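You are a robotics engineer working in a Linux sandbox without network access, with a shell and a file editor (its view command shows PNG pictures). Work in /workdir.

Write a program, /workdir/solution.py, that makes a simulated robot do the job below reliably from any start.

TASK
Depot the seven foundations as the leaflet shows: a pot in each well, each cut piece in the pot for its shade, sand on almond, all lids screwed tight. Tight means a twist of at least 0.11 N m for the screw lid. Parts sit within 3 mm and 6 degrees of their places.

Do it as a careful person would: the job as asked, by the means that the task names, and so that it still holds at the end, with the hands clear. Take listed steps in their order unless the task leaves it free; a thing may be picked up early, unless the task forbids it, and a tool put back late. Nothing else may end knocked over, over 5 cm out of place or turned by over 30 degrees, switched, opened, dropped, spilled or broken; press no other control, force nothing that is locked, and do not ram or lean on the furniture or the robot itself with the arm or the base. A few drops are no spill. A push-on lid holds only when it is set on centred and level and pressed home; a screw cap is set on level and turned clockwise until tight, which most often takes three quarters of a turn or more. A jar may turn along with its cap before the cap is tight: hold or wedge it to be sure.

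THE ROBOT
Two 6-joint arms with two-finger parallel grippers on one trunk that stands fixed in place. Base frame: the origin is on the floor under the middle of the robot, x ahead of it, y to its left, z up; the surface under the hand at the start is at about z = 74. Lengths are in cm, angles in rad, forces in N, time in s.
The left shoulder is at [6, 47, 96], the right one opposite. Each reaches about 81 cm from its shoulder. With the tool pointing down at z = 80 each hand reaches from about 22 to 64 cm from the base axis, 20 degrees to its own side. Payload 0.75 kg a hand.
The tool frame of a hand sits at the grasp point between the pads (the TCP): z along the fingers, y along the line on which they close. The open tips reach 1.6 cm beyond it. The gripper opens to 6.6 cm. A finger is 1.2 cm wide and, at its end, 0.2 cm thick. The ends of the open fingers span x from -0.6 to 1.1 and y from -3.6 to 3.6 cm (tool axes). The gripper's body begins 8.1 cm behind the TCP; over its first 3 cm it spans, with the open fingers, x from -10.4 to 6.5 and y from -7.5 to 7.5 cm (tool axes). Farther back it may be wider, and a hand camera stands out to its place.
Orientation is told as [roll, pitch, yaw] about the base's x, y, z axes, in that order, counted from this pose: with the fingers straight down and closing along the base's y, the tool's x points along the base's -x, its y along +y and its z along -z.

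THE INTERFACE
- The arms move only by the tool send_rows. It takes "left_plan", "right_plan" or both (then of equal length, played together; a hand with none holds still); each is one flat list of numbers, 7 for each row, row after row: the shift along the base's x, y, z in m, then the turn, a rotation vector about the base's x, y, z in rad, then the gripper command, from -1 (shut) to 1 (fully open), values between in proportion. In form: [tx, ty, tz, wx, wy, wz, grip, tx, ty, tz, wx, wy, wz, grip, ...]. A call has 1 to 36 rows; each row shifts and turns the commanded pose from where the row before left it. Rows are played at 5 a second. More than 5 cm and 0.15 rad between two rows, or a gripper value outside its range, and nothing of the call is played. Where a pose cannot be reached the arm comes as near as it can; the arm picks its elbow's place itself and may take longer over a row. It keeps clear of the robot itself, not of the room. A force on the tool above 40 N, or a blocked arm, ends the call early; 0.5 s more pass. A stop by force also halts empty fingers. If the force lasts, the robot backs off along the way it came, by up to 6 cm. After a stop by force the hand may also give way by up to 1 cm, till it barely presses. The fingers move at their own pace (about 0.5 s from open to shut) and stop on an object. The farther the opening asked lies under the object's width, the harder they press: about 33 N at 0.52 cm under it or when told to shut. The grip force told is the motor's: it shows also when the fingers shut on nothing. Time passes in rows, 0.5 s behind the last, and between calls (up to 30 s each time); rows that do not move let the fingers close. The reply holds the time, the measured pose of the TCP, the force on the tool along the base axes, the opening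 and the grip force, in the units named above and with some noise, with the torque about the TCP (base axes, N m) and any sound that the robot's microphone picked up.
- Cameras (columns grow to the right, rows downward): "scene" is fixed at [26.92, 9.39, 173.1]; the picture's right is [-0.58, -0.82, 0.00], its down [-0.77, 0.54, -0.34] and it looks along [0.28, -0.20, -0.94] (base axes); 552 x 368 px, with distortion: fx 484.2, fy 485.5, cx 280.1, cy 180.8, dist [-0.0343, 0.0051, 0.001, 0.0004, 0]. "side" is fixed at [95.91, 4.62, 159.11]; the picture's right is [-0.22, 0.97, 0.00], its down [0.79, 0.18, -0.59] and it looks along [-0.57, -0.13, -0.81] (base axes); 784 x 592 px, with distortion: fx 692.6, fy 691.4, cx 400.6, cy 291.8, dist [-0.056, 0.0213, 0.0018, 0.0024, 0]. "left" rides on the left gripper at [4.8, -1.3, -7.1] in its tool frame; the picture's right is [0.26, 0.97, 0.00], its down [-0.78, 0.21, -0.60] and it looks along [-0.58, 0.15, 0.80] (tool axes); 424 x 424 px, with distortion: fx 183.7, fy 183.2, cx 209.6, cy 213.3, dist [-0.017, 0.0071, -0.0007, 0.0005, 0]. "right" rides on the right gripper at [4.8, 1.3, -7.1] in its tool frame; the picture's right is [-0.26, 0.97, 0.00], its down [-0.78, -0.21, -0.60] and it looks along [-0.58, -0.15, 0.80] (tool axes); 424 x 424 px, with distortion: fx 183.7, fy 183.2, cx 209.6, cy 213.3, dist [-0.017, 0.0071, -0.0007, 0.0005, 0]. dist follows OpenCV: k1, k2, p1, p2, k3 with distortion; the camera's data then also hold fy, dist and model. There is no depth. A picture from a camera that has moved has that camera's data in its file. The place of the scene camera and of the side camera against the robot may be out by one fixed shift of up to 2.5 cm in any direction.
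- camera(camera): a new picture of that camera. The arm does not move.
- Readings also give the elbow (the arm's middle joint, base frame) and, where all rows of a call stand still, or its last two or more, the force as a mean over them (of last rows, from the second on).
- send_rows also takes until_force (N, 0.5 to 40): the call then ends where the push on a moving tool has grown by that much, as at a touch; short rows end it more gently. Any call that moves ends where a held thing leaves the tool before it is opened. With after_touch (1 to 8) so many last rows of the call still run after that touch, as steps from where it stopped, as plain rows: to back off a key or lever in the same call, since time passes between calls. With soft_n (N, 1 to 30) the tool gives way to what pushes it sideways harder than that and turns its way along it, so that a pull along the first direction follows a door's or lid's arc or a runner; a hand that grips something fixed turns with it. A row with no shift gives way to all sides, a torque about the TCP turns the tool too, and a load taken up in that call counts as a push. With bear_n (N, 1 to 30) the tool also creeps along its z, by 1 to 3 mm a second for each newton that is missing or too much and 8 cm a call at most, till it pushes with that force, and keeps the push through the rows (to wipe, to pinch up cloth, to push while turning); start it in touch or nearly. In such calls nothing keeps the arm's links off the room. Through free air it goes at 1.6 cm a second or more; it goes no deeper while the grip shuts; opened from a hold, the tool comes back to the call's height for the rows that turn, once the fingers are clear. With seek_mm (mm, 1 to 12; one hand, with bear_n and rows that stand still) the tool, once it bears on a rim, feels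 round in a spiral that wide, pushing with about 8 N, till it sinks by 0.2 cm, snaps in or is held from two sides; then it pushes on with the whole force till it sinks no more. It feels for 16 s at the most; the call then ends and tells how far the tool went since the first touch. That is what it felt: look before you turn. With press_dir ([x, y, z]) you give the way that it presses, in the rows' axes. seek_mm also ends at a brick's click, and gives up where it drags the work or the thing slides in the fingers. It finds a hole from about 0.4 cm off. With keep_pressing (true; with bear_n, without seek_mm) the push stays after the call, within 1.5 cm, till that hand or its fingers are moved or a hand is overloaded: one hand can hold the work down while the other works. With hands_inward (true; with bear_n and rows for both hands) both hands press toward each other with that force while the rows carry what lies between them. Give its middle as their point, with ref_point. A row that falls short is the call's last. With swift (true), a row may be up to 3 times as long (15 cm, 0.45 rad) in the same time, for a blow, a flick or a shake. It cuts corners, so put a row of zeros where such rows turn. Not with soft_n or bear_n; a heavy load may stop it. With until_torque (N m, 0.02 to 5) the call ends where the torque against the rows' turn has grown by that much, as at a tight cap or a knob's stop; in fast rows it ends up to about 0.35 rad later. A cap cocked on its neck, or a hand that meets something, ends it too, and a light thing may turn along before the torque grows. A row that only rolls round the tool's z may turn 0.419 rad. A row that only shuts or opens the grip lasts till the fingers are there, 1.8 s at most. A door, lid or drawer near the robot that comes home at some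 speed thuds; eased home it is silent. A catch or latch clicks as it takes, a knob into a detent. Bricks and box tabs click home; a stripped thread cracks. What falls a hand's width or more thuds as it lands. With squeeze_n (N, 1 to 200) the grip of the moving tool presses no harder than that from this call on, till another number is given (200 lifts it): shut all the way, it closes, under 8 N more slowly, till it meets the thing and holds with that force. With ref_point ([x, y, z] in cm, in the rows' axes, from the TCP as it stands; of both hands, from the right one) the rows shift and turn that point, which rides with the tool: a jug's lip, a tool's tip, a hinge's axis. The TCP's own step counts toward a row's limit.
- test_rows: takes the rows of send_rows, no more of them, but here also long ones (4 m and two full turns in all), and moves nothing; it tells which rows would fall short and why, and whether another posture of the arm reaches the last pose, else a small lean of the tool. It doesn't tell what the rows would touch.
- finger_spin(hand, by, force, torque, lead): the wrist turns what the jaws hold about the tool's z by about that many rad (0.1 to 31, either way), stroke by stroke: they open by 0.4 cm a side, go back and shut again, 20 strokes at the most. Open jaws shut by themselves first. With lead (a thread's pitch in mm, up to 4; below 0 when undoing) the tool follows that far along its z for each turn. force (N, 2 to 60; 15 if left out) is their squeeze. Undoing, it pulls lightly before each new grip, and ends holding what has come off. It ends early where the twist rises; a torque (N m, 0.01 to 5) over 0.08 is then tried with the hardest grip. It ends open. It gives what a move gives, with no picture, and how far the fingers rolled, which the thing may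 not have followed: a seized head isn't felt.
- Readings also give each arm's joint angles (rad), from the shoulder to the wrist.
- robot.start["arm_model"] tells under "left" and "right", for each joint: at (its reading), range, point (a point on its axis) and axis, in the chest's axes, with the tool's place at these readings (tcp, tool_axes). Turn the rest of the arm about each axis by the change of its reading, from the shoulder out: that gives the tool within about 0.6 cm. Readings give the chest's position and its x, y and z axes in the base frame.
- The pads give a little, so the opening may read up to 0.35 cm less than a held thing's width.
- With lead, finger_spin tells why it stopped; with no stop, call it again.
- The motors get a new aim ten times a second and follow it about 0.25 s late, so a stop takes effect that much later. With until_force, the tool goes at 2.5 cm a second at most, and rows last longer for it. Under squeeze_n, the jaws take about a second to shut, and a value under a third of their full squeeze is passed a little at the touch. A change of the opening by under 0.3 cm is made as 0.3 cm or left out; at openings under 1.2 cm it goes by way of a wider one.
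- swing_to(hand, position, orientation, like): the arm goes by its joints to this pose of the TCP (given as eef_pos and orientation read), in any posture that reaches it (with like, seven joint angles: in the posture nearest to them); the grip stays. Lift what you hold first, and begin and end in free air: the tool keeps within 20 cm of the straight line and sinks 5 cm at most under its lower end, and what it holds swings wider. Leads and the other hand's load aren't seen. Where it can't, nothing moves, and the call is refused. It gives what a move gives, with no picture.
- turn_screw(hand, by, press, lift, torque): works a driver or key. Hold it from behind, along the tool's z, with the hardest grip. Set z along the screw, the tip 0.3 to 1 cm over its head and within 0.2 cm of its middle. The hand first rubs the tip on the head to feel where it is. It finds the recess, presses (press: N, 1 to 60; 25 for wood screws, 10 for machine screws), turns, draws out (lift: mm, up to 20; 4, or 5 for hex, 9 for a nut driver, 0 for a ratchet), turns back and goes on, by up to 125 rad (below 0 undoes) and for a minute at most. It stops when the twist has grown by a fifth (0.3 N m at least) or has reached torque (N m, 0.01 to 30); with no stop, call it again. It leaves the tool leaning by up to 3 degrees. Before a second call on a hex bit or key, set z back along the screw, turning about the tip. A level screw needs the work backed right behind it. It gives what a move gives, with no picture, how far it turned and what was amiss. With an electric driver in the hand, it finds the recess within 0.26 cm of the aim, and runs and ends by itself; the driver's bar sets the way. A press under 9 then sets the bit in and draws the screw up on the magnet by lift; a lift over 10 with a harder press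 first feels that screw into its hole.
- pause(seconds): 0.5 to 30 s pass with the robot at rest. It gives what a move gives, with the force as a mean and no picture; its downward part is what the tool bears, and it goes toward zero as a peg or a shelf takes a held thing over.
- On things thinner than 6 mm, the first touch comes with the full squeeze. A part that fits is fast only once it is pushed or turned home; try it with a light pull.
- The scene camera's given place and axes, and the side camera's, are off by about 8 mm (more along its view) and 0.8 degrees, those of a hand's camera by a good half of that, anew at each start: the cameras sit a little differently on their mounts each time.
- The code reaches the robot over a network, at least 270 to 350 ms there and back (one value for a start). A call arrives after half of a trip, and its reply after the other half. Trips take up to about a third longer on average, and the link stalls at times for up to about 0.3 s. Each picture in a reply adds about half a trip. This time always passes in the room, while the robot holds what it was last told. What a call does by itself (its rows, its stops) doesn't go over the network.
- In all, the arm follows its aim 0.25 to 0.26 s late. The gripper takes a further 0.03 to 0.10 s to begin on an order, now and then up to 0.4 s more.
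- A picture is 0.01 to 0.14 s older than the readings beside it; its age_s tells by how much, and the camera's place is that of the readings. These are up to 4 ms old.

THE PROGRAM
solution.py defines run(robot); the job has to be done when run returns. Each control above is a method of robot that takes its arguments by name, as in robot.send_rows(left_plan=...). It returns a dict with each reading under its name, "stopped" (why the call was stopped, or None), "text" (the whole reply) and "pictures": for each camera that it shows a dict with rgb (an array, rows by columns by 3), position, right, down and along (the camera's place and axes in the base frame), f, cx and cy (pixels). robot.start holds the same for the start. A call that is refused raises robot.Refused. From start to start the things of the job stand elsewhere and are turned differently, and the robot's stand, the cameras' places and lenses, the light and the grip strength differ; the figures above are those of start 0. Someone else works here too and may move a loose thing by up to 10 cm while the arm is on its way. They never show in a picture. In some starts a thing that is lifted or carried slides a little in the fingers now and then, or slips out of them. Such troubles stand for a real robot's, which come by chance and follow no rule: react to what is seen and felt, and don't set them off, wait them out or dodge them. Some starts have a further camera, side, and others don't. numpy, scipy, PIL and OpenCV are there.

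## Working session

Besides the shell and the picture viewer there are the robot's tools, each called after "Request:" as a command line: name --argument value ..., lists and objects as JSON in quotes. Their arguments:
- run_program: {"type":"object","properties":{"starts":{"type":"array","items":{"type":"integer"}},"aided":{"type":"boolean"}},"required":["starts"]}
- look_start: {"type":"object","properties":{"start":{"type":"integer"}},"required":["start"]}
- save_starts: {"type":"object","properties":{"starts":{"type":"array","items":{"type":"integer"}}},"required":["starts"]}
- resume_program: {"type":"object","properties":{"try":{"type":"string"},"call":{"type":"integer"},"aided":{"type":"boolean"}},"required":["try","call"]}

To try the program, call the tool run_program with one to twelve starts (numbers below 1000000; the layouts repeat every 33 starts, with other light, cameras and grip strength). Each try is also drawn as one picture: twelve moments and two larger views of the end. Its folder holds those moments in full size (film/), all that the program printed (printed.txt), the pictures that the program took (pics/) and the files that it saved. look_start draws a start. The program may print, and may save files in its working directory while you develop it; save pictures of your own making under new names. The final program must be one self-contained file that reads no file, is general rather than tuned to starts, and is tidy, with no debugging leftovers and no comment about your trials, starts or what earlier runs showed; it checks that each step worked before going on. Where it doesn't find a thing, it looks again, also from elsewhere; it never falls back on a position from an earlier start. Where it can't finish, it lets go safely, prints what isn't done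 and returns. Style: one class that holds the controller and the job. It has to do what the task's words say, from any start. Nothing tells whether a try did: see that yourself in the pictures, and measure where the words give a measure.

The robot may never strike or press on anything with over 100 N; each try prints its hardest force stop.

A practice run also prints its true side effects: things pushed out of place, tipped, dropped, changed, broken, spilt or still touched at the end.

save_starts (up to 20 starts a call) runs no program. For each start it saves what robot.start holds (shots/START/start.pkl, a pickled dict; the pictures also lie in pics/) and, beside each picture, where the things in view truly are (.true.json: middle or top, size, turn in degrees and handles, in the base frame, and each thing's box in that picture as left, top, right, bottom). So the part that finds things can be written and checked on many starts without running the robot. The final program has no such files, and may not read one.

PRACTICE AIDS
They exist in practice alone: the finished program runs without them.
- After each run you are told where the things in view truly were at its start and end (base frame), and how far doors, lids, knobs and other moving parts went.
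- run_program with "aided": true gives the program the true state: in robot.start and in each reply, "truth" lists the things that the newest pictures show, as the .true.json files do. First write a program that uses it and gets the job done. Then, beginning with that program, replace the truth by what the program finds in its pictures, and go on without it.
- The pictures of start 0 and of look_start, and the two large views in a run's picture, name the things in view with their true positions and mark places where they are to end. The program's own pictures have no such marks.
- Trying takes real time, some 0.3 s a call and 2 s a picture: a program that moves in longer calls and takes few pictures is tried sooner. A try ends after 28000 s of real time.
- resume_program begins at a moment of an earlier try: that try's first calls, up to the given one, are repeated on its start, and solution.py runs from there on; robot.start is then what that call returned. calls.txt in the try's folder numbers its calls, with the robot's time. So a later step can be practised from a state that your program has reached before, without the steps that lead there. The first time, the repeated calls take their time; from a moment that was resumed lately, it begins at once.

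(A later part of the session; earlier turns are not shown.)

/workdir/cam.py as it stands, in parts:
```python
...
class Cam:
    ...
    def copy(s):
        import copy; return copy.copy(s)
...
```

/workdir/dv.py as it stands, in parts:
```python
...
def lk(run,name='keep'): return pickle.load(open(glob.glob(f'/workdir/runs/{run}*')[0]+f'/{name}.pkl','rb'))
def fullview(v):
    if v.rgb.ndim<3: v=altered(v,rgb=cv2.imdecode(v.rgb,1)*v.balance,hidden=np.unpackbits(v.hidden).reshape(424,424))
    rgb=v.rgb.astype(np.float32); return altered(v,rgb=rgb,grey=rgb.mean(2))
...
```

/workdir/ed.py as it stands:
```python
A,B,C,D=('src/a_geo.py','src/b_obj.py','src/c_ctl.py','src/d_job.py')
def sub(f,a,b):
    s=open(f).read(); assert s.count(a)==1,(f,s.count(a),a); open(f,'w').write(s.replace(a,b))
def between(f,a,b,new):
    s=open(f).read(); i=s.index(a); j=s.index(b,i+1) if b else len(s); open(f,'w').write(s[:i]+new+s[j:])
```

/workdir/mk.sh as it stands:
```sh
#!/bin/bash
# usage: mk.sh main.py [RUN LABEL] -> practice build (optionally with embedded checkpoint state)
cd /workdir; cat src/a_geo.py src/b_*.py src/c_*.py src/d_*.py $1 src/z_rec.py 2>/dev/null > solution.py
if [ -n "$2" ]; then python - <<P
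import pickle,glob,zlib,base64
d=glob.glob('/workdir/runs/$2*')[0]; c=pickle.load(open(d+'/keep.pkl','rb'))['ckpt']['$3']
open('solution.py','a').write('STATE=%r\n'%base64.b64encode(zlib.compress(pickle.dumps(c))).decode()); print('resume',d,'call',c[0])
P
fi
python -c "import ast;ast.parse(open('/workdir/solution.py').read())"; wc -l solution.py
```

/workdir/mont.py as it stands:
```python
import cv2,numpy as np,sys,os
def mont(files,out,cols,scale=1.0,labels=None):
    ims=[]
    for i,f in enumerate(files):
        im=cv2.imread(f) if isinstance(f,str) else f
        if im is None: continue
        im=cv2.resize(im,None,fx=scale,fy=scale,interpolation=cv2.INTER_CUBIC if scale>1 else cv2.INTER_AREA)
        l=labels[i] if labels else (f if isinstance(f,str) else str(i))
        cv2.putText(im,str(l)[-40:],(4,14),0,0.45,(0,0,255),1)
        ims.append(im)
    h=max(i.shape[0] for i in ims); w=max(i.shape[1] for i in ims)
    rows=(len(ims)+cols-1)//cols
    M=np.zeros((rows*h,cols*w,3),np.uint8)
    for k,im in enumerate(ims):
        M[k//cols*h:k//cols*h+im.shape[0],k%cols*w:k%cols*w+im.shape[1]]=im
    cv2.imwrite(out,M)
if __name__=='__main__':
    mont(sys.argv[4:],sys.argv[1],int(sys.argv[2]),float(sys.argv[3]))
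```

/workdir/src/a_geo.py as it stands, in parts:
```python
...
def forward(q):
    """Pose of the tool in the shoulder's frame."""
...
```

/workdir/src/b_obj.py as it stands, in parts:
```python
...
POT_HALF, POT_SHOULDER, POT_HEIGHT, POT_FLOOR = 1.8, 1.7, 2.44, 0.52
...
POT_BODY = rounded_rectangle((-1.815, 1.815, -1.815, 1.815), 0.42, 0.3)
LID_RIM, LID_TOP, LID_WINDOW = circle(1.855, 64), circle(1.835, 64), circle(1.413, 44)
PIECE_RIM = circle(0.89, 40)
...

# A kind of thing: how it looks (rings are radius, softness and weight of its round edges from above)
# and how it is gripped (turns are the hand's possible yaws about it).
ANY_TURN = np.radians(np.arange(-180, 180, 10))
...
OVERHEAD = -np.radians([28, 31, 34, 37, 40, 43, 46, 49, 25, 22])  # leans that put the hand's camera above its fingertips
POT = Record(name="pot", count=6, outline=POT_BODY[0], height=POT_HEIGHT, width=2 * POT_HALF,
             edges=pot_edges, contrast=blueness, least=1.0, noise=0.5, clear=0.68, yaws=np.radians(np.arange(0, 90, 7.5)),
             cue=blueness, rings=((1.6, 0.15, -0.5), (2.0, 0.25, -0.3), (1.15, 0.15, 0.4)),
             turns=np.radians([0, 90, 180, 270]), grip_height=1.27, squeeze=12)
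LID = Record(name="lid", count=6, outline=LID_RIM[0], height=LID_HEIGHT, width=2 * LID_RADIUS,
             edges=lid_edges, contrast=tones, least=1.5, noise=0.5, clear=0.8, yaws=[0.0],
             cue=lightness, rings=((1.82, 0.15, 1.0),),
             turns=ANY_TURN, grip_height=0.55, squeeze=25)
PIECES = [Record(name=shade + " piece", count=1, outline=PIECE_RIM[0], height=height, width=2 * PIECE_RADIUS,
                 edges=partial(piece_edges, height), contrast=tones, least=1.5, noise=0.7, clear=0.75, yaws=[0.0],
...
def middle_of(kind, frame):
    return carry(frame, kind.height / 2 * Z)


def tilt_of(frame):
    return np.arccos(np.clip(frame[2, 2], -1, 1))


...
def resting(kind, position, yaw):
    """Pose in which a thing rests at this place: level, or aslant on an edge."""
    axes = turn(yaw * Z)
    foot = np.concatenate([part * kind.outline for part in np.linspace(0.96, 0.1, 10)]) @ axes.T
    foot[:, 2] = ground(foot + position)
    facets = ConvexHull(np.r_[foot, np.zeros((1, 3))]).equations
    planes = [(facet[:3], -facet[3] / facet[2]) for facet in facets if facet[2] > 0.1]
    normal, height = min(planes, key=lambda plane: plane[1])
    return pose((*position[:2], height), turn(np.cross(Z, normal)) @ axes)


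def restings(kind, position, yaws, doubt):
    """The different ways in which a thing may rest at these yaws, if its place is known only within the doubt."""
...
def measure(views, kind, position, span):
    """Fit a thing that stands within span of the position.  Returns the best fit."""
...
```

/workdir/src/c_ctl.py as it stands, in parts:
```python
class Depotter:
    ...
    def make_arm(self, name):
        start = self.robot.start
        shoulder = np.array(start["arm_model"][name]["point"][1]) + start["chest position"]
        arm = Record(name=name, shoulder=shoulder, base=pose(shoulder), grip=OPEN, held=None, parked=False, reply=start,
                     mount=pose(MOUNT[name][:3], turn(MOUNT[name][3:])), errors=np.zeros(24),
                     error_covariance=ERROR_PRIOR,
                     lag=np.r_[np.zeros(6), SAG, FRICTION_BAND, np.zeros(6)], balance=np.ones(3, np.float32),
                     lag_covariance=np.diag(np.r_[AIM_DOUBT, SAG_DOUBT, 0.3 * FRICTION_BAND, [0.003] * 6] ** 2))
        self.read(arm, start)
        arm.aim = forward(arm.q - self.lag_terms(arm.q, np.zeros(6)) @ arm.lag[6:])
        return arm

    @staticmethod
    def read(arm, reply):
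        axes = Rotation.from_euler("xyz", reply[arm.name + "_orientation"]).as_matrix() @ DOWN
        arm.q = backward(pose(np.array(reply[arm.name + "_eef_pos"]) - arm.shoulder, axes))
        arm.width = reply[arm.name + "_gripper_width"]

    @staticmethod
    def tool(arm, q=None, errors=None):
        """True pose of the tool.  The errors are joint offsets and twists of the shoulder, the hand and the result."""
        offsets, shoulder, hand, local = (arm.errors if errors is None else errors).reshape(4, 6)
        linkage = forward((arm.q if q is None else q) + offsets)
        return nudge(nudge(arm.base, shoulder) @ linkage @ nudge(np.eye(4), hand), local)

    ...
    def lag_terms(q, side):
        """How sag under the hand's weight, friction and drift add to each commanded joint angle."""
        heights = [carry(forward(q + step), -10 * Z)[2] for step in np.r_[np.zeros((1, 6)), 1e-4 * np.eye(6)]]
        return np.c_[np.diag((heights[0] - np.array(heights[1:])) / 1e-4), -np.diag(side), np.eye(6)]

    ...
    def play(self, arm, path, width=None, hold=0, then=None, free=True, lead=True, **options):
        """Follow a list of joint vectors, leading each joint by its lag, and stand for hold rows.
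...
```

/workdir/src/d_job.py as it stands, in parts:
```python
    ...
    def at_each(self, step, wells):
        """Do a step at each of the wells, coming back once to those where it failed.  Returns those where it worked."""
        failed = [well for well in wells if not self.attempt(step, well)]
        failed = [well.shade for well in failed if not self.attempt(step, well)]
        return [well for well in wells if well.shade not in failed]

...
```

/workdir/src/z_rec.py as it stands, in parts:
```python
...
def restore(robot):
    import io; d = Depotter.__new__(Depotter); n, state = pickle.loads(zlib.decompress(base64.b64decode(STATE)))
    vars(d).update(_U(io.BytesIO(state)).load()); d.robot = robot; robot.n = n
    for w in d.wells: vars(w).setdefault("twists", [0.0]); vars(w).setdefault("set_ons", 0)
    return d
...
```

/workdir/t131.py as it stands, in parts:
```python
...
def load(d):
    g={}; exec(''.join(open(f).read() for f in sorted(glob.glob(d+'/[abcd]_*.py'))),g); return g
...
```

Request:
run_program --starts '[226,205,216,208,200,199]' --aided true

```text
start 226: the program ran to its end; ended at 2240 s after 1373 calls; force stops 0; side effects: none; picture: runs/042_start226/film.png
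truly, at the start (base frame, cm): square pot middle [37.5, -9.8, 76.0], turned 158.0 degrees; square pot middle [41.6, 23.4, 75.2], turned -1.0 degrees; square pot middle [61.6, 18.0, 75.7], turned 30.0 degrees; square pot middle [32.1, 18.6, 75.7], turned -80.0 degrees; square pot middle [30.1, 11.9, 75.2], turned -80.0 degrees; square pot middle [30.6, -6.2, 75.6], turned -48.0 degrees; cut cocoa piece middle [57.6, 4.5, 81.6], turned -90.0 degrees; cut chestnut piece middle [57.6, -0.5, 81.5], turned -90.0 degrees; cut amber piece middle [57.6, -5.5, 81.5], turned -90.0 degrees; cut toffee piece middle [57.6, -10.5, 81.5], turned -90.0 degrees; cut honey piece middle [57.6, -15.5, 81.5], turned -90.0 degrees; cut almond piece middle [57.6, -20.5, 81.5], turned -90.0 degrees; cut sand piece middle [57.6, -25.5, 81.5], turned -90.0 degrees; screw lid middle [38.8, -43.7, 74.5], turned 14.0 degrees; screw lid middle [50.0, -33.6, 75.3], turned 0.0 degrees; screw lid middle [43.2, -34.8, 75.3], turned -90.0 degrees
truly, at the end (base frame, cm): square pot middle [47.9, -26.2, 76.4], turned 88.0 degrees; square pot middle [47.9, 5.3, 76.4], turned -91.0 degrees; square pot middle [47.9, -1.0, 76.4], turned 90.0 degrees; square pot middle [47.9, -7.3, 76.4], turned 179.0 degrees; square pot middle [47.9, -13.6, 76.4], turned -92.0 degrees; square pot middle [47.9, -19.9, 76.4], turned -92.0 degrees; cut cocoa piece middle [47.9, 5.3, 76.2], turned -71.0 degrees; cut chestnut piece middle [47.8, -1.0, 76.2], turned -99.0 degrees; cut amber piece middle [47.8, -7.3, 76.2], turned -81.0 degrees; cut toffee piece middle [47.9, -13.5, 76.2], turned -111.0 degrees; cut honey piece middle [47.9, -19.9, 76.2], turned 178.0 degrees; cut almond piece middle [47.8, -26.4, 76.2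], turned 140.0 degrees; cut sand piece middle [47.7, -26.2, 77.1], turned 49.0 degrees; screw lid middle [47.9, -26.2, 77.5], turned 151.0 degrees; screw lid middle [47.9, -1.0, 77.5], turned -81.0 degrees; screw lid middle [47.9, -7.3, 77.5], turned 98.0 degrees
All pieces are in their pots and all lids are tight.

start 205: the program ran to its end; ended at 1982 s after 1161 calls; force stops 0; side effects: none; picture: runs/042_start205/film.png
truly, at the start (base frame, cm): square pot middle [44.7, 31.1, 75.2], turned -70.0 degrees; square pot middle [42.9, 20.5, 76.0], turned 157.0 degrees; square pot middle [57.1, 20.1, 76.0], turned 165.0 degrees; square pot middle [33.4, 23.0, 75.9], turned -5.0 degrees; square pot middle [38.8, 12.4, 76.0], turned -21.0 degrees; square pot middle [32.1, 6.5, 75.8], turned -136.0 degrees; cut cocoa piece middle [57.6, 9.5, 81.6], turned -90.0 degrees; cut chestnut piece middle [57.6, 4.5, 81.5], turned -90.0 degrees; cut amber piece middle [57.6, -0.5, 81.5], turned -90.0 degrees; cut toffee piece middle [57.6, -5.5, 81.5], turned -90.0 degrees; cut honey piece middle [57.6, -10.5, 81.5], turned -90.0 degrees; cut almond piece middle [57.6, -15.5, 81.5], turned -90.0 degrees; cut sand piece middle [57.6, -20.5, 81.5], turned -90.0 degrees; screw lid middle [56.3, -26.3, 75.3], turned -81.0 degrees; screw lid middle [50.0, -29.8, 75.3], turned -90.0 degrees; screw lid middle [43.0, -28.8, 75.3], turned 14.0 degrees
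truly, at the end (base frame, cm): square pot middle [48.0, 10.3, 76.4], turned -91.0 degrees; square pot middle [47.9, -2.4, 76.4], turned 178.0 degrees; square pot middle [47.9, -8.7, 76.4], turned 88.0 degrees; square pot middle [47.9, 3.9, 76.4], turned -91.0 degrees; square pot middle [47.9, -15.0, 76.4], turned -91.0 degrees; square pot middle [47.9, -21.3, 76.4], turned 178.0 degrees; cut cocoa piece middle [48.0, 10.2, 76.2], turned -90.0 degrees; cut chestnut piece middle [48.0, 3.9, 76.2], turned -100.0 degrees; cut amber piece middle [47.9, -2.3, 76.2], turned -82.0 degrees; cut toffee piece middle [47.8, -8.6, 76.2], turned -62.0 degrees; cut honey piece middle [47.8, -15.0, 76.2], turned 169.0 degrees; cut sand piece middle [47.9, -21.3, 77.1], turned 145.0 degrees; screw lid middle [47.9, 3.9, 77.5], turned -122.0 degrees; screw lid middle [47.9, -15.0, 77.5], turned 161.0 degrees; screw lid middle [47.9, -2.4, 77.5], turned -138.0 degrees; screw lid middle [47.9, -21.3, 77.5], turned 138.0 degrees
All pieces are in their pots and all lids are tight.

start 216: the program ran to its end; ended at 2129 s after 1221 calls; force stops 0; side effects: none; picture: runs/042_start216/film.png
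truly, at the start (base frame, cm): square pot middle [32.1, 22.3, 75.8], turned -13.0 degrees; square pot middle [57.4, 17.7, 76.0], turned -27.0 degrees; square pot middle [64.7, 26.6, 75.2], turned 126.0 degrees; square pot middle [37.9, -9.7, 76.0], turned -157.0 degrees; square pot middle [31.5, 9.5, 75.7], turned -151.0 degrees; square pot middle [47.8, 29.5, 75.2], turned -119.0 degrees; cut cocoa piece middle [57.6, 9.5, 81.6], turned -90.0 degrees; cut chestnut piece middle [57.6, 4.5, 81.5], turned -90.0 degrees; cut amber piece middle [57.6, -0.5, 81.5], turned -90.0 degrees; cut toffee piece middle [57.6, -5.5, 81.5], turned -90.0 degrees; cut honey piece middle [57.6, -10.5, 81.5], turned -90.0 degrees; cut almond piece middle [57.6, -15.5, 81.5], turned -90.0 degrees; cut sand piece middle [57.6, -20.5, 81.5], turned -90.0 degrees; screw lid middle [32.1, -20.6, 75.1], turned -17.0 degrees; screw lid middle [50.0, -29.8, 75.3], turned -90.0 degrees; screw lid middle [43.2, -29.8, 75.3], turned -90.0 degrees
truly, at the end (base frame, cm): square pot middle [48.0, -2.3, 76.4], turned 88.0 degrees; square pot middle [48.0, -8.6, 76.4], turned 0.0 degrees; square pot middle [48.0, 4.0, 76.4], turned 88.0 degrees; square pot middle [47.9, -21.2, 76.4], turned 178.0 degrees; square pot middle [47.9, -14.9, 76.4], turned -180.0 degrees; square pot middle [48.1, 10.3, 76.4], turned -91.0 degrees; cut cocoa piece middle [48.0, 10.3, 76.2], turned -92.0 degrees; cut chestnut piece middle [48.0, 4.0, 76.2], turned -137.0 degrees; cut amber piece middle [48.0, -2.4, 76.2], turned -99.0 degrees; cut toffee piece middle [48.0, -8.3, 76.2], turned -92.0 degrees; cut honey piece middle [47.9, -14.9, 76.2], turned -117.0 degrees; cut sand piece middle [48.0, -21.3, 77.1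], turned 157.0 degrees; screw lid middle [48.0, 4.0, 77.5], turned -75.0 degrees; screw lid middle [47.9, -14.9, 77.5], turned 161.0 degrees; screw lid middle [48.0, -8.6, 77.5], turned 91.0 degrees; screw lid middle [47.9, -21.2, 77.5], turned 22.0 degrees
All pieces are in their pots and all lids are tight.

start 208: the program ran to its end; ended at 2086 s after 1232 calls; force stops 0; side effects: none; picture: runs/042_start208/film.png
truly, at the start (base frame, cm): square pot middle [39.6, 28.5, 75.2], turned -157.0 degrees; square pot middle [38.9, 19.6, 76.0], turned -165.0 degrees; square pot middle [31.5, 4.9, 75.7], turned 44.0 degrees; square pot middle [51.2, 30.0, 75.2], turned -2.0 degrees; square pot middle [60.5, 24.7, 75.6], turned 58.0 degrees; square pot middle [35.3, -4.2, 76.0], turned 168.0 degrees; cut cocoa piece middle [57.6, 9.5, 81.6], turned -90.0 degrees; cut chestnut piece middle [57.6, 4.5, 81.5], turned -90.0 degrees; cut amber piece middle [57.6, -0.5, 81.5], turned -90.0 degrees; cut toffee piece middle [57.6, -5.5, 81.5], turned -90.0 degrees; cut honey piece middle [57.6, -10.5, 81.5], turned -90.0 degrees; cut almond piece middle [57.6, -15.5, 81.5], turned -90.0 degrees; cut sand piece middle [57.6, -20.5, 81.5], turned -90.0 degrees; screw lid middle [59.0, -27.6, 75.3], turned -179.0 degrees; screw lid middle [50.7, -31.4, 75.3], turned 25.0 degrees; screw lid middle [43.2, -29.8, 75.3], turned -90.0 degrees
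truly, at the end (base frame, cm): square pot middle [48.0, 4.0, 76.4], turned 179.0 degrees; square pot middle [48.0, -8.6, 76.4], turned 178.0 degrees; square pot middle [47.9, -14.9, 76.4], turned -2.0 degrees; square pot middle [48.0, 10.3, 76.4], turned -1.0 degrees; square pot middle [48.0, -2.3, 76.4], turned -2.0 degrees; square pot middle [47.9, -21.2, 76.4], turned 88.0 degrees; cut cocoa piece middle [48.0, 10.3, 76.2], turned -92.0 degrees; cut chestnut piece middle [48.0, 4.1, 76.2], turned -70.0 degrees; cut amber piece middle [47.8, -2.3, 76.2], turned -95.0 degrees; cut toffee piece middle [48.0, -8.5, 76.2], turned -93.0 degrees; cut honey piece middle [48.0, -14.9, 76.2], turned 168.0 degrees; cut almond piece middle [47.9, -21.2, 76.2], turned 168.0 degrees; cut sand piece middle [47.9, -21.3, 77.1], turned 149.0 degrees; screw lid middle [48.0, -8.6, 77.5], turned 179.0 degrees; screw lid middle [47.9, -21.2, 77.5], turned 22.0 degrees; screw lid middle [47.9, -14.9, 77.5], turned 19.0 degrees
All pieces are in their pots and all lids are tight.

start 200: the program ran to its end; ended at 2391 s after 1427 calls; force stops 0; side effects: none; picture: runs/042_start200/film.png
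truly, at the start (base frame, cm): square pot middle [51.5, 18.5, 76.0], turned 49.0 degrees; square pot middle [61.4, 30.4, 75.2], turned -41.0 degrees; square pot middle [54.1, 28.4, 75.2], turned 81.0 degrees; square pot middle [29.4, 13.6, 75.2], turned 73.0 degrees; square pot middle [42.0, 20.9, 76.0], turned 56.0 degrees; square pot middle [32.6, 23.6, 75.7], turned 54.0 degrees; cut cocoa piece middle [57.6, 9.5, 81.6], turned -90.0 degrees; cut chestnut piece middle [57.6, 4.5, 81.5], turned -90.0 degrees; cut amber piece middle [57.6, -0.5, 81.5], turned -90.0 degrees; cut toffee piece middle [57.6, -5.5, 81.5], turned -90.0 degrees; cut honey piece middle [57.6, -10.5, 81.5], turned -90.0 degrees; cut almond piece middle [57.6, -15.5, 81.5], turned -90.0 degrees; cut sand piece middle [57.6, -20.5, 81.5], turned -90.0 degrees; screw lid middle [59.4, -27.2, 75.3], turned 77.0 degrees; screw lid middle [50.0, -29.8, 75.3], turned -90.0 degrees; screw lid middle [44.0, -27.9, 75.3], turned 69.0 degrees
truly, at the end (base frame, cm): square pot middle [48.0, -14.9, 76.4], turned -2.0 degrees; square pot middle [48.0, 10.3, 76.4], turned -2.0 degrees; square pot middle [48.0, 4.0, 76.4], turned -2.0 degrees; square pot middle [47.9, -21.3, 76.4], turned -2.0 degrees; square pot middle [47.9, -8.7, 76.4], turned 0.0 degrees; square pot middle [48.0, -2.3, 76.4], turned 88.0 degrees; cut cocoa piece middle [48.0, 10.4, 76.2], turned -91.0 degrees; cut chestnut piece middle [48.0, 4.1, 76.2], turned -101.0 degrees; cut amber piece middle [47.9, -2.2, 76.2], turned -83.0 degrees; cut toffee piece middle [47.9, -8.6, 76.2], turned -92.0 degrees; cut honey piece middle [47.8, -14.9, 76.2], turned 167.0 degrees; cut almond piece middle [47.9, -21.3, 76.2], turned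 167.0 degrees; cut sand piece middle [48.0, -21.3, 77.1], turned 146.0 degrees; screw lid middle [48.0, -2.3, 77.5], turned 102.0 degrees; screw lid middle [48.0, -14.9, 77.5], turned 83.0 degrees; screw lid middle [47.9, -8.7, 77.5], turned -155.0 degrees
All pieces are in their pots and all lids are tight.

start 199: the program ran to its end; ended at 2156 s after 1255 calls; force stops 0; side effects: none; picture: runs/042_start199/film.png
truly, at the start (base frame, cm): square pot middle [38.3, 28.5, 75.2], turned 169.0 degrees; square pot middle [55.5, 17.5, 76.0], turned -122.0 degrees; square pot middle [64.1, 27.9, 75.2], turned -36.0 degrees; square pot middle [36.1, -6.5, 76.0], turned -145.0 degrees; square pot middle [33.3, 6.4, 76.0], turned 92.0 degrees; square pot middle [31.2, -26.2, 75.6], turned 103.0 degrees; cut cocoa piece middle [57.6, 9.5, 81.6], turned -90.0 degrees; cut chestnut piece middle [57.6, 4.5, 81.5], turned -90.0 degrees; cut amber piece middle [57.6, -0.5, 81.5], turned -90.0 degrees; cut toffee piece middle [57.6, -5.5, 81.5], turned -90.0 degrees; cut honey piece middle [57.6, -10.5, 81.5], turned -90.0 degrees; cut almond piece middle [57.6, -15.5, 81.5], turned -90.0 degrees; cut sand piece middle [57.6, -20.5, 81.5], turned -90.0 degrees; screw lid middle [60.0, -33.1, 75.1], turned 7.0 degrees; screw lid middle [49.1, -28.1, 75.3], turned 61.0 degrees; screw lid middle [43.2, -29.8, 75.3], turned -90.0 degrees
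truly, at the end (base frame, cm): square pot middle [48.0, 10.3, 76.4], turned 178.0 degrees; square pot middle [48.0, -2.3, 76.4], turned 178.0 degrees; square pot middle [48.0, 4.0, 76.4], turned -92.0 degrees; square pot middle [47.9, -14.9, 76.4], turned 178.0 degrees; square pot middle [47.9, -8.6, 76.4], turned -2.0 degrees; square pot middle [47.9, -21.2, 76.4], turned -2.0 degrees; cut cocoa piece middle [48.0, 10.3, 76.2], turned -91.0 degrees; cut chestnut piece middle [48.0, 4.0, 76.2], turned -132.0 degrees; cut amber piece middle [47.9, -2.4, 76.2], turned -65.0 degrees; cut toffee piece middle [47.9, -8.7, 76.2], turned -83.0 degrees; cut honey piece middle [47.9, -14.9, 76.2], turned -107.0 degrees; cut almond piece middle [47.8, -21.3, 76.2], turned 169.0 degrees; cut sand piece middle [47.9, -21.3, 77.1], turned 149.0 degrees; screw lid middle [47.9, -14.9, 77.5], turned 35.0 degrees; screw lid middle [48.0, -2.3, 77.5], turned -32.0 degrees; screw lid middle [47.9, -8.6, 77.5], turned 91.0 degrees
All pieces are in their pots and all lids are tight.
```

```bash
cd /workdir; for s in 226 205 216 208 200 199; do echo "## $s" $(grep -E -o 'LOST|NO GRIP|replan|relay|STOPPED|SHORT|SOUND|search|slid |REDO' runs/042_start$s/out.txt | sort | uniq -c | tr '\n' ' '); grep -E 'screwed|REDO' runs/042_start$s/out.txt | sed -E 's/ call [0-9]+//; s/ +screwed//' | tr '\n' ';' ; echo; grep again runs/042_start$s/out.txt | sed 's/ *again//' | tr '\n' ' '; echo; done; python - <<'P'
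import re
t=open('/workdir/runs/042_start216/out.txt').read()
print('\n'.join(l[:150] for l in t.split('\n') if 'piece toffee' in l))
b=t.split('== checkpoint pieces')[1].split('screwed')[3]
print('\n'.join(l[:150] for l in b.split('\n') if 'hold' not in l))
P
```

```text
## 226 2 LOST 1 REDO 6 relay 1 replan 2 search 2 slid
 1.4 -0.06 True TRUE 0,1; 1.33 -0.05 True TRUE -1,1; 1.45 -0.14 True TRUE -1,0; 1.5 -0.16 True TRUE 0,1; 1.45 -0.15 True TRUE 0,-1;REDO [-0.33  0.04]; 1.51 -0.19 True TRUE -1,-2/-2,0;
 [0.34 0.34 0.31]  [0.28 0.31 0.33]  [0.24 0.25 0.21]  [0.3  0.33 0.32]  [0.26 0.28 0.22]  [0.32 0.26 0.28] 
## 205 3 relay 2 replan 2 slid
 1.48 -0.19 True TRUE 0,-1; 1.29 -0.04 True TRUE 1,-1; 1.59 -0.03 True TRUE 0,1; 1.48 -0.08 True TRUE -1,1; 1.57 -0.04 True TRUE -1,0; 1.59 -0.05 True TRUE 1,1/0,0;
 [0.23 0.2 ]  [0.39 0.34 0.39]  [0.34 0.32 0.31]  [0.25 0.31 0.24]  [0.34 0.32 0.29]  [0.26 0.24 0.27]  [0.24 0.24 0.24] 
## 216 1 LOST 3 STOPPED 2 relay 1 search 1 slid
 1.49 -0.09 True TRUE 0,0; 1.47 0.05 True TRUE -1,-1; 1.64 0.0 True TRUE 0,0; 1.46 -0.05 True TRUE 0,3; 1.57 -0.04 True TRUE -1,1; 1.48 -0.08 True TRUE -1,0/1,-1;
 [0.22 0.18]  [0.43 0.38 0.37]  [0.29 0.31 0.29]  [0.29 0.3  0.28]  [0.25 0.29 0.26] 
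## 208 1 LOST 2 relay 1 search 2 slid
 1.46 -0.08 True TRUE 0,1; 1.39 -0.01 True TRUE 0,1; 1.65 -0.0 True TRUE -2,0; 1.54 -0.03 True TRUE 0,1; 1.52 -0.01 True TRUE 1,0; 1.53 -0.1 True TRUE 0,0/0,-1;
 [0.34 0.3  0.36]  [0.29 0.28 0.3 ]  [0.26 0.26 0.25]  [0.37 0.35 0.33]  [0.24 0.21 0.24]  [0.4  0.46 0.42] 
## 200 2 LOST 1 REDO 1 STOPPED 4 relay 2 search 1 slid
REDO [0.01 0.25]; 1.43 -0.08 True TRUE 0,2; 1.46 0.01 True TRUE 0,1; 1.59 0.04 True TRUE -1,1; 1.53 -0.06 True TRUE 0,1; 1.54 -0.05 True TRUE -1,0; 1.56 -0.09 True TRUE 0,0/1,0;
 [0.39 0.36 0.36]  [0.27 0.29 0.29]  [0.23 0.16]  [0.26 0.26 0.27]  [0.3  0.3  0.26]  [0.38 0.36 0.32] 
## 199 1 LOST 1 NO GRIP 1 relay 1 replan 1 search
 1.5 -0.15 True TRUE 0,1; 1.37 -0.04 True TRUE 0,0; 1.52 0.02 True TRUE 0,-1; 1.47 -0.11 True TRUE 0,-1; 1.56 -0.14 True TRUE 0,0; 1.59 -0.14 True TRUE -1,-1/0,-1;
 [0.23 0.25 0.21]  [0.33 0.31 0.3 ]  [0.26 0.28 0.24]  [0.28 0.3  0.29]  [0.22 0.22 0.22]  [0.4  0.41 0.41]  [0.24 0.24 0.29] 
   piece toffee piece 3 [2.11, 1.92, 1.93, 1.99] [0.88] [ 0.02 -0.08] pot [ 0.01 -0.01] TRUE 0,0
 1.64 0.0 True TRUE 0,0 call 864
pick lid right -28 [ -4.8 -24.2  75. ] call 864
   sight 1.17 [ 0.05 -0.09 -0.12] 71
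   grip 3.61 22.9 [ 0.04  0.   -0.06] 51.6
   feel 0.3 -0.034 [0.0, 0.5, 6.0]
   hover [-0.03 -0.   -0.09 -0.01 -0.    0.01] tries 29 call 910
   let go [-0.02  0.01 -0.01  0.    0.   -0.  ] 4.4 0.0
   rest 1.82 [ 0.05  0.06 -0.54  0.02 -0.  ] TRUE 0,-1
   strokes right 9 1.05 call 915
      lid 1.58 [-0.    0.03  0.01 -0.01  0.01] TRUE 0,-1
      0.90:0.05 [0.02 0.06 0.05] [ 5.  5. -2.] 3.6
      1.80:0.02 [0.07 0.04 0.03] [-8. -9.  5.] 3.6
      2.10:0.02 [0.05 0.04 0.03] [-8. -9.  5.] 3.6
      release 6 [0.03 0.04 0.02]
      lid 1.67 [ 0.   -0.    0.05  0.    0.01] TRUE -1,-1
      3.00:0.00 [ 0.07  0.07 -0.03] [ 4.  4. -1.] 3.6
      3.90:0.03 [ 0.08  0.02 -0.06] [-8. -8.  2.] 3.6
      4.20:0.05 [ 0.07 -0.   -0.06] [-9. -8.  2.] 3.6
      release 13 [0.04 0.04 0.08]
      lid 1.61 [-0.07  0.    0.06  0.    0.01] TRUE -1,-1
      5.10:0.01 [ 0.06  0.06 -0.04] [ 4.  4. -1.] 3.6
      5.30:0.01 [ 0.08  0.07 -0.06] [-4. -4.  7.] 3.6
      5.45:0.01 [ 0.08  0.04 -0.03] [-7. -7.  3.] 3.6
      5.60:0.01 [ 0.07  0.03 -0.03] [-6. -6.  2.] 3.6
      5.75:0.04 [ 0.06  0.05 -0.04] [-7. -7.  2.] 3.6
      5.90:0.00 [ 0.06  0.04 -0.03] [-7. -7.  3.] 3.6
      6.05:0.09 [ 0.08  0.06 -0.04] [ -9. -10.   4.] 3.6
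      6.20:0.17 [ 0.08  0.05 -0.04] [-6. -7.  2.] 3.6
      6.30:0.19 [ 0.08  0.05 -0.05] [-8. -8.  2.] 3.6
      release 8 [0.05 0.03 0.01]
      lid 1.61 [ 0.03 -0.04  0.07  0.    0.01] TRUE 0,-1
      STOPPED stopped in row 4 (right hand): the torque grew by the amount asked; the commanded pose is now the measured one 3.6 call 982
      6.45:0.06 [ 0.05  0.11 -0.  ] [0. 1. 2.] 3.6
      release 20 [-0.01 -0.02  0.68]
   
```

```bash
cd /workdir; grep -h -A2 'STOPPED' runs/04[12]*/out.txt runs/035*/out.txt | grep -v -E '^--|search' | cut -c1-170; python - <<'P'
import pickle,numpy as np
np.set_printoptions(precision=2,suppress=True,linewidth=200)
L=pickle.load(open('/workdir/runs/042_start216/log.pkl','rb'))
for i in list(range(979,992))+list(range(999,1005)):
    n,kw,o=L[i]
    if n!='send_rows': continue
    p=np.array(kw['right_plan']).reshape(-1,7)
    print(i+1,len(p),p[:,:3].sum(0)*100,p[:,3:6].sum(0),np.array(o['right_eef_pos']),o['right_ft_force'],o['right_gripper_width'],(o['stopped'] or '')[:30])
P
```

```text
      STOPPED stopped in row 6 (left hand): the held thing left the tool; the commanded pose is now the measured one 1.76 call 97
LOST pot held [-12.67  14.24  81.2 ] 1.76 call 97
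      STOPPED stopped in row 14 (right hand): the held thing left the tool; the commanded pose is now the measured one 2.09 call 43
LOST pot held [  0.41 -15.64  80.87] 2.09 call 43
      STOPPED stopped in row 4 (left hand): the held thing left the tool; the commanded pose is now the measured one 2.09 call 207
LOST pot held [ 6.35 33.9  79.15] 2.09 call 207
      STOPPED stopped in row 4 (right hand): the held thing left the tool; the commanded pose is now the measured one 0.36 call 40
LOST pot held [-9.83 -4.16 79.52] 0.36 call 40
      STOPPED stopped in row 4 (right hand): the torque grew by the amount asked; the commanded pose is now the measured one 3.6 call 982
      6.45:0.06 [ 0.05  0.11 -0.  ] [0. 1. 2.] 3.6
      release 20 [-0.01 -0.02  0.68]
      STOPPED stopped in row 4 (right hand): the torque grew by the amount asked; the commanded pose is now the measured one 3.61 call 1080
      6.50:0.03 [ 0.04  0.12 -0.1 ] [-1.  1.  1.] 3.61
      release 20 [-0.01  0.01  0.57]
980 3 [0.07 0.04 0.26] [-0.  0.  0.] [47.93 -8.73 79.04] [-1.6, -1.9, -1.0] 4.9 
981 2 [0.03 0.09 0.03] [ 0. -0.  0.] [47.93 -8.73 79.05] [1.0, 2.6, 0.5] 3.6 
982 4 [0.   0.13 0.34] [ 0.01 -0.01 -0.15] [47.95 -8.65 79.04] [0.3, 0.6, 2.1] 3.6 stopped in row 4 (right hand):
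983 1 [0.44 0.43 1.52] [ 0.02 -0.02 -0.01] [47.95 -8.64 79.04] [0.3, -0.6, -5.3] 3.6 
984 1 [ 0.   -0.02  0.04] [-0.  0.  0.] [47.96 -8.63 79.09] [1.1, -0.8, -5.6] 3.6 
985 1 [-0.02 -0.04  0.01] [-0.  0.  0.] [47.96 -8.64 79.12] [-0.5, 0.7, -5.3] 3.6 
986 1 [ 0.   -0.02  0.03] [-0.  0.  0.] [47.97 -8.63 79.16] [1.6, 0.5, -4.8] 3.6 
987 1 [-0.02 -0.03  0.03] [-0.  0.  0.] [47.98 -8.62 79.17] [4.5, 3.7, -4.2] 3.6 
988 1 [-0.01 -0.03  0.06] [-0.  0.  0.] [47.98 -8.6  79.35] [-1.0, -1.8, -4.2] 3.6 
989 1 [-0.01 -0.04  0.  ] [-0.  0.  0.] [48.   -8.61 79.46] [2.6, 1.9, -3.7] 3.6 
990 2 [-0.18 -0.17 -0.71] [-0.01  0.01  0.  ] [48.   -8.61 79.48] [6.0, 5.4, -1.5] 3.6 
991 2 [-0.02 -0.04  0.02] [-0.  0.  0.] [47.98 -8.61 79.37] [10.8, 9.0, -1.9] 3.6 
992 2 [ 0.   -0.02  0.09] [-0. -0.  0.] [47.98 -8.62 79.37] [6.4, 6.0, -3.8] 3.6 
1000 2 [ 0.   -0.01 -0.02] [-0. -0.  0.] [47.88 -8.76 79.69] [-1.8, -1.4, -0.9] 3.6 
1001 2 [0.02 0.01 0.02] [ 0. -0.  0.] [47.9  -8.76 79.71] [-2.0, -0.5, -1.0] 3.6 
1002 2 [ 0.    0.   -0.03] [-0.  0.  0.] [47.91 -8.76 79.73] [-0.7, -1.1, -1.2] 3.6 
1003 2 [0.27 0.48 1.15] [ 0.02 -0.01 -0.  ] [47.96 -8.76 79.77] [3.2, 1.4, -3.3] 4.9 
1004 4 [0.27 0.13 3.07] [ 0.01 -0.01 -0.01] [48.46 -8.39 82.85] [2.6, 3.6, -4.2] 4.9 
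1005 15 [-0.43 -0.59 -2.1 ] [ 0.02  0.03 -0.93] [48.13 -8.98 81.16] [4.8, 5.8, -2.8] 4.9 
```

```bash
cd /workdir; python - <<'P'
import pickle,glob,numpy as np
np.set_printoptions(precision=2,suppress=True,linewidth=200)
for f in sorted(glob.glob('runs/0[34]*/log.pkl')):
    L=pickle.load(open(f,'rb'))
    for i,(n,kw,o) in enumerate(L):
        if n=='send_rows' and o['stopped']:
            h='left' if 'left_plan' in kw else 'right'; out=[]
            for n2,k2,o2 in [c for c in L[i:i+6] if c[0]=='send_rows' and h+'_plan' in c[1]][:4]:
                p=np.array(k2[h+'_plan']).reshape(-1,7); out.append(f"cmd{p[:,2].sum()*100:5.2f} z{o2[h+'_eef_pos'][2]:.2f} F{o2[h+'_ft_force'][2]:4.1f}")
            print(f[5:17],i+1,o['stopped'].split(':')[1][:14],' | '.join(out))
P
```

```text
032_start141 80  the held thin cmd-0.45 z79.64 F 0.1 | cmd 1.36 z79.83 F-3.1 | cmd 6.12 z85.65 F-4.1 | cmd 4.51 z91.03 F-0.2
032_start141 847  the held thin cmd-5.47 z82.09 F 1.0 | cmd 1.64 z82.20 F-3.3 | cmd 6.21 z88.43 F-4.8 | cmd 0.46 z90.63 F-1.8
032_start141 1205  the torque gr cmd 0.48 z79.07 F 0.1 | cmd 1.49 z79.32 F-3.7 | cmd-0.02 z79.37 F-3.3 | cmd-0.02 z79.40 F-4.0
041_start195 97  the held thin cmd-1.56 z80.96 F-0.3 | cmd 0.00 z80.96 F-0.3 | cmd 1.14 z81.15 F-4.2 | cmd 5.04 z85.98 F-4.8
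041_start196 43  the held thin cmd 0.92 z80.79 F 2.4 | cmd 0.00 z80.76 F-0.4 | cmd 1.32 z81.08 F-5.3 | cmd 5.03 z85.92 F-4.6
042_start200 207  the held thin cmd 2.93 z78.76 F 0.0 | cmd 0.00 z78.74 F 0.0 | cmd 1.62 z79.26 F-3.7 | cmd 5.46 z84.49 F-4.9
042_start216 40  the held thin cmd 2.72 z79.39 F-0.3 | cmd 0.00 z79.39 F 0.1 | cmd 1.06 z79.46 F-3.3 | cmd 4.86 z84.13 F-3.3
042_start216 982  the torque gr cmd 0.34 z79.04 F 2.1 | cmd 1.52 z79.04 F-5.3 | cmd 0.04 z79.09 F-5.6 | cmd 0.01 z79.12 F-5.3
042_start216 1080  the torque gr cmd-0.01 z78.93 F 0.7 | cmd 1.30 z79.05 F-3.8 | cmd-0.06 z79.10 F-3.2 | cmd 0.03 z79.14 F-3.9
```

```bash
cd /workdir; python - <<'P'
from ed import *
sub(C,'''        self.read(arm, start)
        arm.aim = forward(arm.q - self.lag_terms(arm.q, np.zeros(6)) @ arm.lag[6:])
        return arm''','''        self.read(arm, start)
        arm.aim = self.resting_aim(arm)
        return arm''')
sub(C,'''    @staticmethod
    def lose_aim(arm):
        """After a stop the robot goes on from about where it is."""
        arm.aim = forward(arm.q)
''','''    def resting_aim(self, arm):
        """The command that holds the arm where it is."""
        return forward(arm.q - self.lag_terms(arm.q, np.zeros(6)) @ arm.lag[6:])

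    def lose_aim(self, arm):
        """After a stop the robot goes on from about where it is."""
        arm.aim = self.resting_aim(arm)
''')
P
grep -B4 -A6 'call 847' runs/032_start141/out.txt | cut -c1-150; for s in 226 199 208 200 216; do echo "## $s"; grep -E -B2 -A5 'LOST|NO GRIP' runs/042_start$s/out.txt | grep -v -E 'neck|hold|let go|^--' | cut -c1-125 | head -18; done
```

```text
   rest 1.81 [ 0.03  0.13 -0.46  0.01 -0.01] TRUE -3,-3
   under 1.0 31 [-0.23 -0.06]
REDO [-0.32 -0.26]
      lid 1.59 [-0.05  0.    0.15  0.01 -0.01] TRUE -3,-3
      STOPPED stopped in row 5 (right hand): the held thing left the tool; the commanded pose is now the measured one 0.0 call 847
LOST lid held [-5.55  2.25 82.18] call 847
search lid right
found lid [ 17.8 -18.7  74. ] 0 0.83 0.49
pick lid right -28 [  2.1 -24.1  74.7] call 857
   sight 1.3 [-0.06 -0.13  0.12] 40
   grip 3.6 24.7 [-0.07 -0.02 -0.03]
   hold 1.63 [-0.01  0.02  0.    0.    0.    0.  ] 174 [ 0.04 -0.01  0.03]
## 226
pick pot left 39 [13.4 28.2 74.6] call 101
   sight 0.32 [ 0.46  0.8  -0.1 ] 90
LOST pot  [13.93 29.42 80.92] 6.46 call 104
search pot left [13.36 28.25 74.55]
found pot [19.1 30.9 74. ] 0 2.79
LOST pot  [ 0.01  9.21 81.08] 4.28 call 181
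search pot right [ 0.01  9.49 75.24]
pick pot left 6 [-6.4 34.  74.1] call 189
   sight 1.43 [ 0.08 -0.   -0.15] 27
## 199
pick pot left 0 [-9.8 34.  74.1] call 127
   sight 0.32 [-0.    0.29 -0.14] 44
LOST pot  [-9.55 34.07 80.64] 6.47 call 129
search pot left [-9.79 34.03 74.14]
found pot [-17.6  34.1  74.1] 0 2.58
pick pot left 0 [-17.6  34.1  74.1] call 139
   sight 1.44 [ 0.06  0.03 -0.09] 58
pick lid right -28 [ 12.  -27.6  74.7] call 1039
   sight 1.07 [ 0.2  -0.13  0.  ] 32
   NO GRIP True 0.0 [-0.19 -0.94 -0.96]
pick lid right -28 [ 12.2 -27.7  74.7] call 1049
   sight 1.21 [ 0.59 -0.45 -0.1 ] 31
   replan
relay [-8.7  0.  74.8] -28.0 0.0
pick lid right 15 [ 12.8 -28.2  74.7] call 1052
## 208
pick pot right 0 [-12.2   4.6  74.8] call 84
   sight 0.49 [-0.59 -0.57  0.02] 212
LOST pot  [-11.97   4.74  81.67] 6.47 call 87
search pot right [-12.25   4.57  74.8 ]
## 200
LOST pot  [ 0.01  2.98 80.3 ] 4.27 call 186
search pot right [ 0.09  3.25 75.46]
pick pot left 12 [ 6.1 34.  74. ] call 196
   grip 3.57 9.9 [-0.1   0.09 -0.09] 48.5
      STOPPED stopped in row 4 (left hand): the held thing left the tool; the commanded pose is now the measured one 2.09 cal
LOST pot held [ 6.35 33.9  79.15] 2.09 call 207
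search pot left [ 6.28 33.9  76.11]
found pot [ 7.8 34.  74. ] 0 2.78
pick pot left 12 [ 7.8 34.  74. ] call 218
## 216
   grip 3.57 9.1 [-0.01  0.08  0.05] 49.7
      STOPPED stopped in row 4 (right hand): the held thing left the tool; the commanded pose is now the measured one 0.36 ca
LOST pot held [-9.83 -4.16 79.52] 0.36 call 40
search pot right [-10.04  -4.25  76.64]
```

```bash
cd /workdir; for r in 041_start195:138 042_start226:181 042_start200:186; do grep -E -B3 -A6 "LOST.*call ${r#*:}" runs/${r%:*}/out.txt | grep -E 'neck|inserted' | cut -c1-100 | tr '\n' ';'; echo; done
python - <<'P'
from ed import *
sub(B,"for part in np.linspace(0.96, 0.1, 10)])","for part in np.linspace(0.96, kind.hollow, 10)])")
sub(B,"POT = Record(name=\"pot\", count=6, outline=POT_BODY[0], height=POT_HEIGHT, width=2 * POT_HALF,","POT = Record(name=\"pot\", count=6, outline=POT_BODY[0], hollow=0.1, height=POT_HEIGHT, width=2 * POT_HALF,")
sub(B,"outline=LID_RIM[0], height","outline=LID_RIM[0], hollow=0.85, height")
sub(B,"outline=PIECE_RIM[0], height","outline=PIECE_RIM[0], hollow=0.1, height")
sub(B,'''# A kind of thing: how it looks (rings are radius, softness and weight of its round edges from above)
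# and how it is gripped (turns are the hand's possible yaws about it).''','''# A kind of thing: its shape (hollow is the share of its outline within which it does not stand), how it looks
# (rings are radius, softness and weight of its round edges from above) and how it is gripped (turns are the
# hand's possible yaws about it).''')
P
cat > t133.py <<'P'
from dv import *
AT=pickle.load(open('all_truth.pkl','rb')); n=0
for s,(org,tr) in AT.items():
    for t in tr:
        if 'cut' in t['name'] or 'centre' not in t: continue
        p=np.array(t['centre'])-org; kind=POT if 'pot' in t['name'] else LID; b=p.copy(); n+=1
        for _ in range(4):
            T=resting(kind,b,np.radians(t['yaw'])); b=b+(p-middle_of(kind,T))*(1,1,0)
        alts=[np.degrees(tilt_of(F)) for F in restings(kind,b,[np.radians(t['yaw'])],0.25)]
        if abs(np.degrees(tilt_of(T))-t['tilt'])>5: print(s,kind.name,p,'tilt',t['tilt'],'model',np.round(alts))
print(n)
K=lk('042_start199')
for x in K['notes']:
    if x[0]=='sight' and 1035<x[4]<1060:
        f=measure([fullview(x[1])],LID,x[3][:3,3],0.8); print(x[4],round(f.score,2),middle_of(LID,f.pose),round(np.degrees(tilt_of(f.pose))),[(t['centre'],t['tilt']) for t in x[1].truth if 'lid' in t['name'] and t['centre'][0]>58])
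P
python t133.py
```

```text
   inserted [ 0.03  0.09 -0.01  0.01 -0.    0.  ];   neck amber 0.79 42 [0.01 0.01];   neck cocoa 0.36 33 [-0.    0.02];   neck chestnut 0.11 37 [ 0.01 -0.  ];   neck amber 1.08 106 [0.05 0.04];
   inserted [ 0.01  0.04  0.04  0.01 -0.01 -0.  ];   neck chestnut 0.78 41 [-0.02  0.  ];   neck cocoa 0.34 33 [ 0.06 -0.03];   neck chestnut 1.12 107 [-0.04  0.04];
   inserted [ 0.09  0.1   0.26  0.01 -0.   -0.  ];   neck amber 0.75 37 [0.01 0.04];   neck cocoa 0.43 43 [-0.01 -0.01];   neck chestnut 0.12 41 [-0.04 -0.04];   neck amber 1.25 123 [0.03 0.02];
7 pot [-14.6  28.5  75.9] tilt 26 model [18.]
17 pot [-17.4  -4.4  75.6] tilt 14 model [ 0. 11.]
18 pot [-15.9  27.8  75.8] tilt 27 model [20.]
297
1042 1.36 [ 12.16 -27.62  75.09] 22 [([60.1, -33.2, 75.1], 18)]
1052 1.28 [ 12.94 -28.35  74.98] 16 [([60.9, -33.8, 75.0], 15)]
1055 1.52 [ 13.02 -28.28  74.98] 14 [([60.9, -33.8, 75.0], 15)]
```

```bash
cd /workdir; cat runs/03[6-9]*/out.txt runs/04*/out.txt | grep -E '^ +neck' | awk '{printf "%.1f\n", int($3*10)/10}' | sort -n | uniq -c | tr '\n' ';'; echo;  cat runs/03[6-9]*/out.txt runs/04*/out.txt | grep -E '^ +neck' | awk '$3>0.48 && $3<0.95 {printf "%s/%s ", $3,$4}'
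```

```text
      1 -0.3;      2 -0.0;      7 0.0;      6 0.1;      8 0.2;     15 0.3;     16 0.4;      5 0.5;      2 0.6;      6 0.7;      1 0.8;      2 1.0;      4 1.1;     23 1.2;     26 1.3;     18 1.4;      3 1.5;      1 30.0;      1 54.0;      1 55.0;      1 61.0;      1 64.0;
0.49/46 0.84/47 0.71/75 0.49/56 0.49/49 0.49/47 0.58/67 0.56/55 0.79/42 0.75/72 0.59/36 0.75/37 0.67/62 0.64/65 0.71/60 0.52/64 0.5/43 0.78/41 
```

```bash
cd /workdir; cat > e28.py <<'P'


TAIL = 1
def main(robot, keep):
    d = restore(robot); play = d.play
    def low(arm, path, *a, **k):
        if 'until_torque' in k and norm(path[-1] - arm.q) < 0.3: k['until_torque'] = 0.08
        return play(arm, path, *a, **k)
    d.play = low
    d.at_each(d.close_pot, [d.wells[0], d.wells[3], d.wells[4]])
    print('end')
P
./mk.sh e28.py 042_start216 pieces
```

```text
resume /workdir/runs/042_start216 call 438
1950 solution.py
```

Request:
resume_program --try "042_start216" --call 438 --aided true

```text
start 216: the program ran to its end; ended at 1443 s after 349 calls; force stops 0; side effects: none; picture: runs/043_start216/film.png
truly, at the start (base frame, cm): square pot middle [32.1, 22.3, 75.8], turned -13.0 degrees; square pot middle [57.4, 17.7, 76.0], turned -27.0 degrees; square pot middle [64.7, 26.6, 75.2], turned 126.0 degrees; square pot middle [37.9, -9.7, 76.0], turned -157.0 degrees; square pot middle [31.5, 9.5, 75.7], turned -151.0 degrees; square pot middle [47.8, 29.5, 75.2], turned -119.0 degrees; cut cocoa piece middle [57.6, 9.5, 81.6], turned -90.0 degrees; cut chestnut piece middle [57.6, 4.5, 81.5], turned -90.0 degrees; cut amber piece middle [57.6, -0.5, 81.5], turned -90.0 degrees; cut toffee piece middle [57.6, -5.5, 81.5], turned -90.0 degrees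; cut honey piece middle [57.6, -10.5, 81.5], turned -90.0 degrees; cut almond piece middle [57.6, -15.5, 81.5], turned -90.0 degrees; cut sand piece middle [57.6, -20.5, 81.5], turned -90.0 degrees; screw lid middle [32.1, -20.6, 75.1], turned -17.0 degrees; screw lid middle [50.0, -29.8, 75.3], turned -90.0 degrees; screw lid middle [43.2, -29.8, 75.3], turned -90.0 degrees
truly, at the end (base frame, cm): square pot middle [48.0, -2.3, 76.4], turned 90.0 degrees; square pot middle [48.0, -8.6, 76.4], turned -2.0 degrees; square pot middle [48.0, 4.0, 76.4], turned 90.0 degrees; square pot middle [47.9, -21.2, 76.4], turned 180.0 degrees; square pot middle [47.9, -14.9, 76.4], turned 179.0 degrees; square pot middle [48.0, 10.3, 76.4], turned -91.0 degrees; cut cocoa piece middle [47.9, 10.3, 76.2], turned -92.0 degrees; cut chestnut piece middle [47.9, 4.0, 76.2], turned -135.0 degrees; cut amber piece middle [48.0, -2.3, 76.2], turned -96.0 degrees; cut toffee piece middle [47.9, -8.7, 76.2], turned -94.0 degrees; cut honey piece middle [47.9, -14.9, 76.2], turned -119.0 degrees; cut almond piece middle [47.7, -21.2, 76.2], turned 170.0 degrees; cut sand piece middle [47.9, -21.3, 77.1], turned 159.0 degrees; screw lid middle [48.0, -8.6, 77.5], turned 5.0 degrees; screw lid middle [50.0, -29.8, 75.3], turned -90.0 degrees; screw lid middle [43.2, -29.8, 75.3], turned -90.0 degrees
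```

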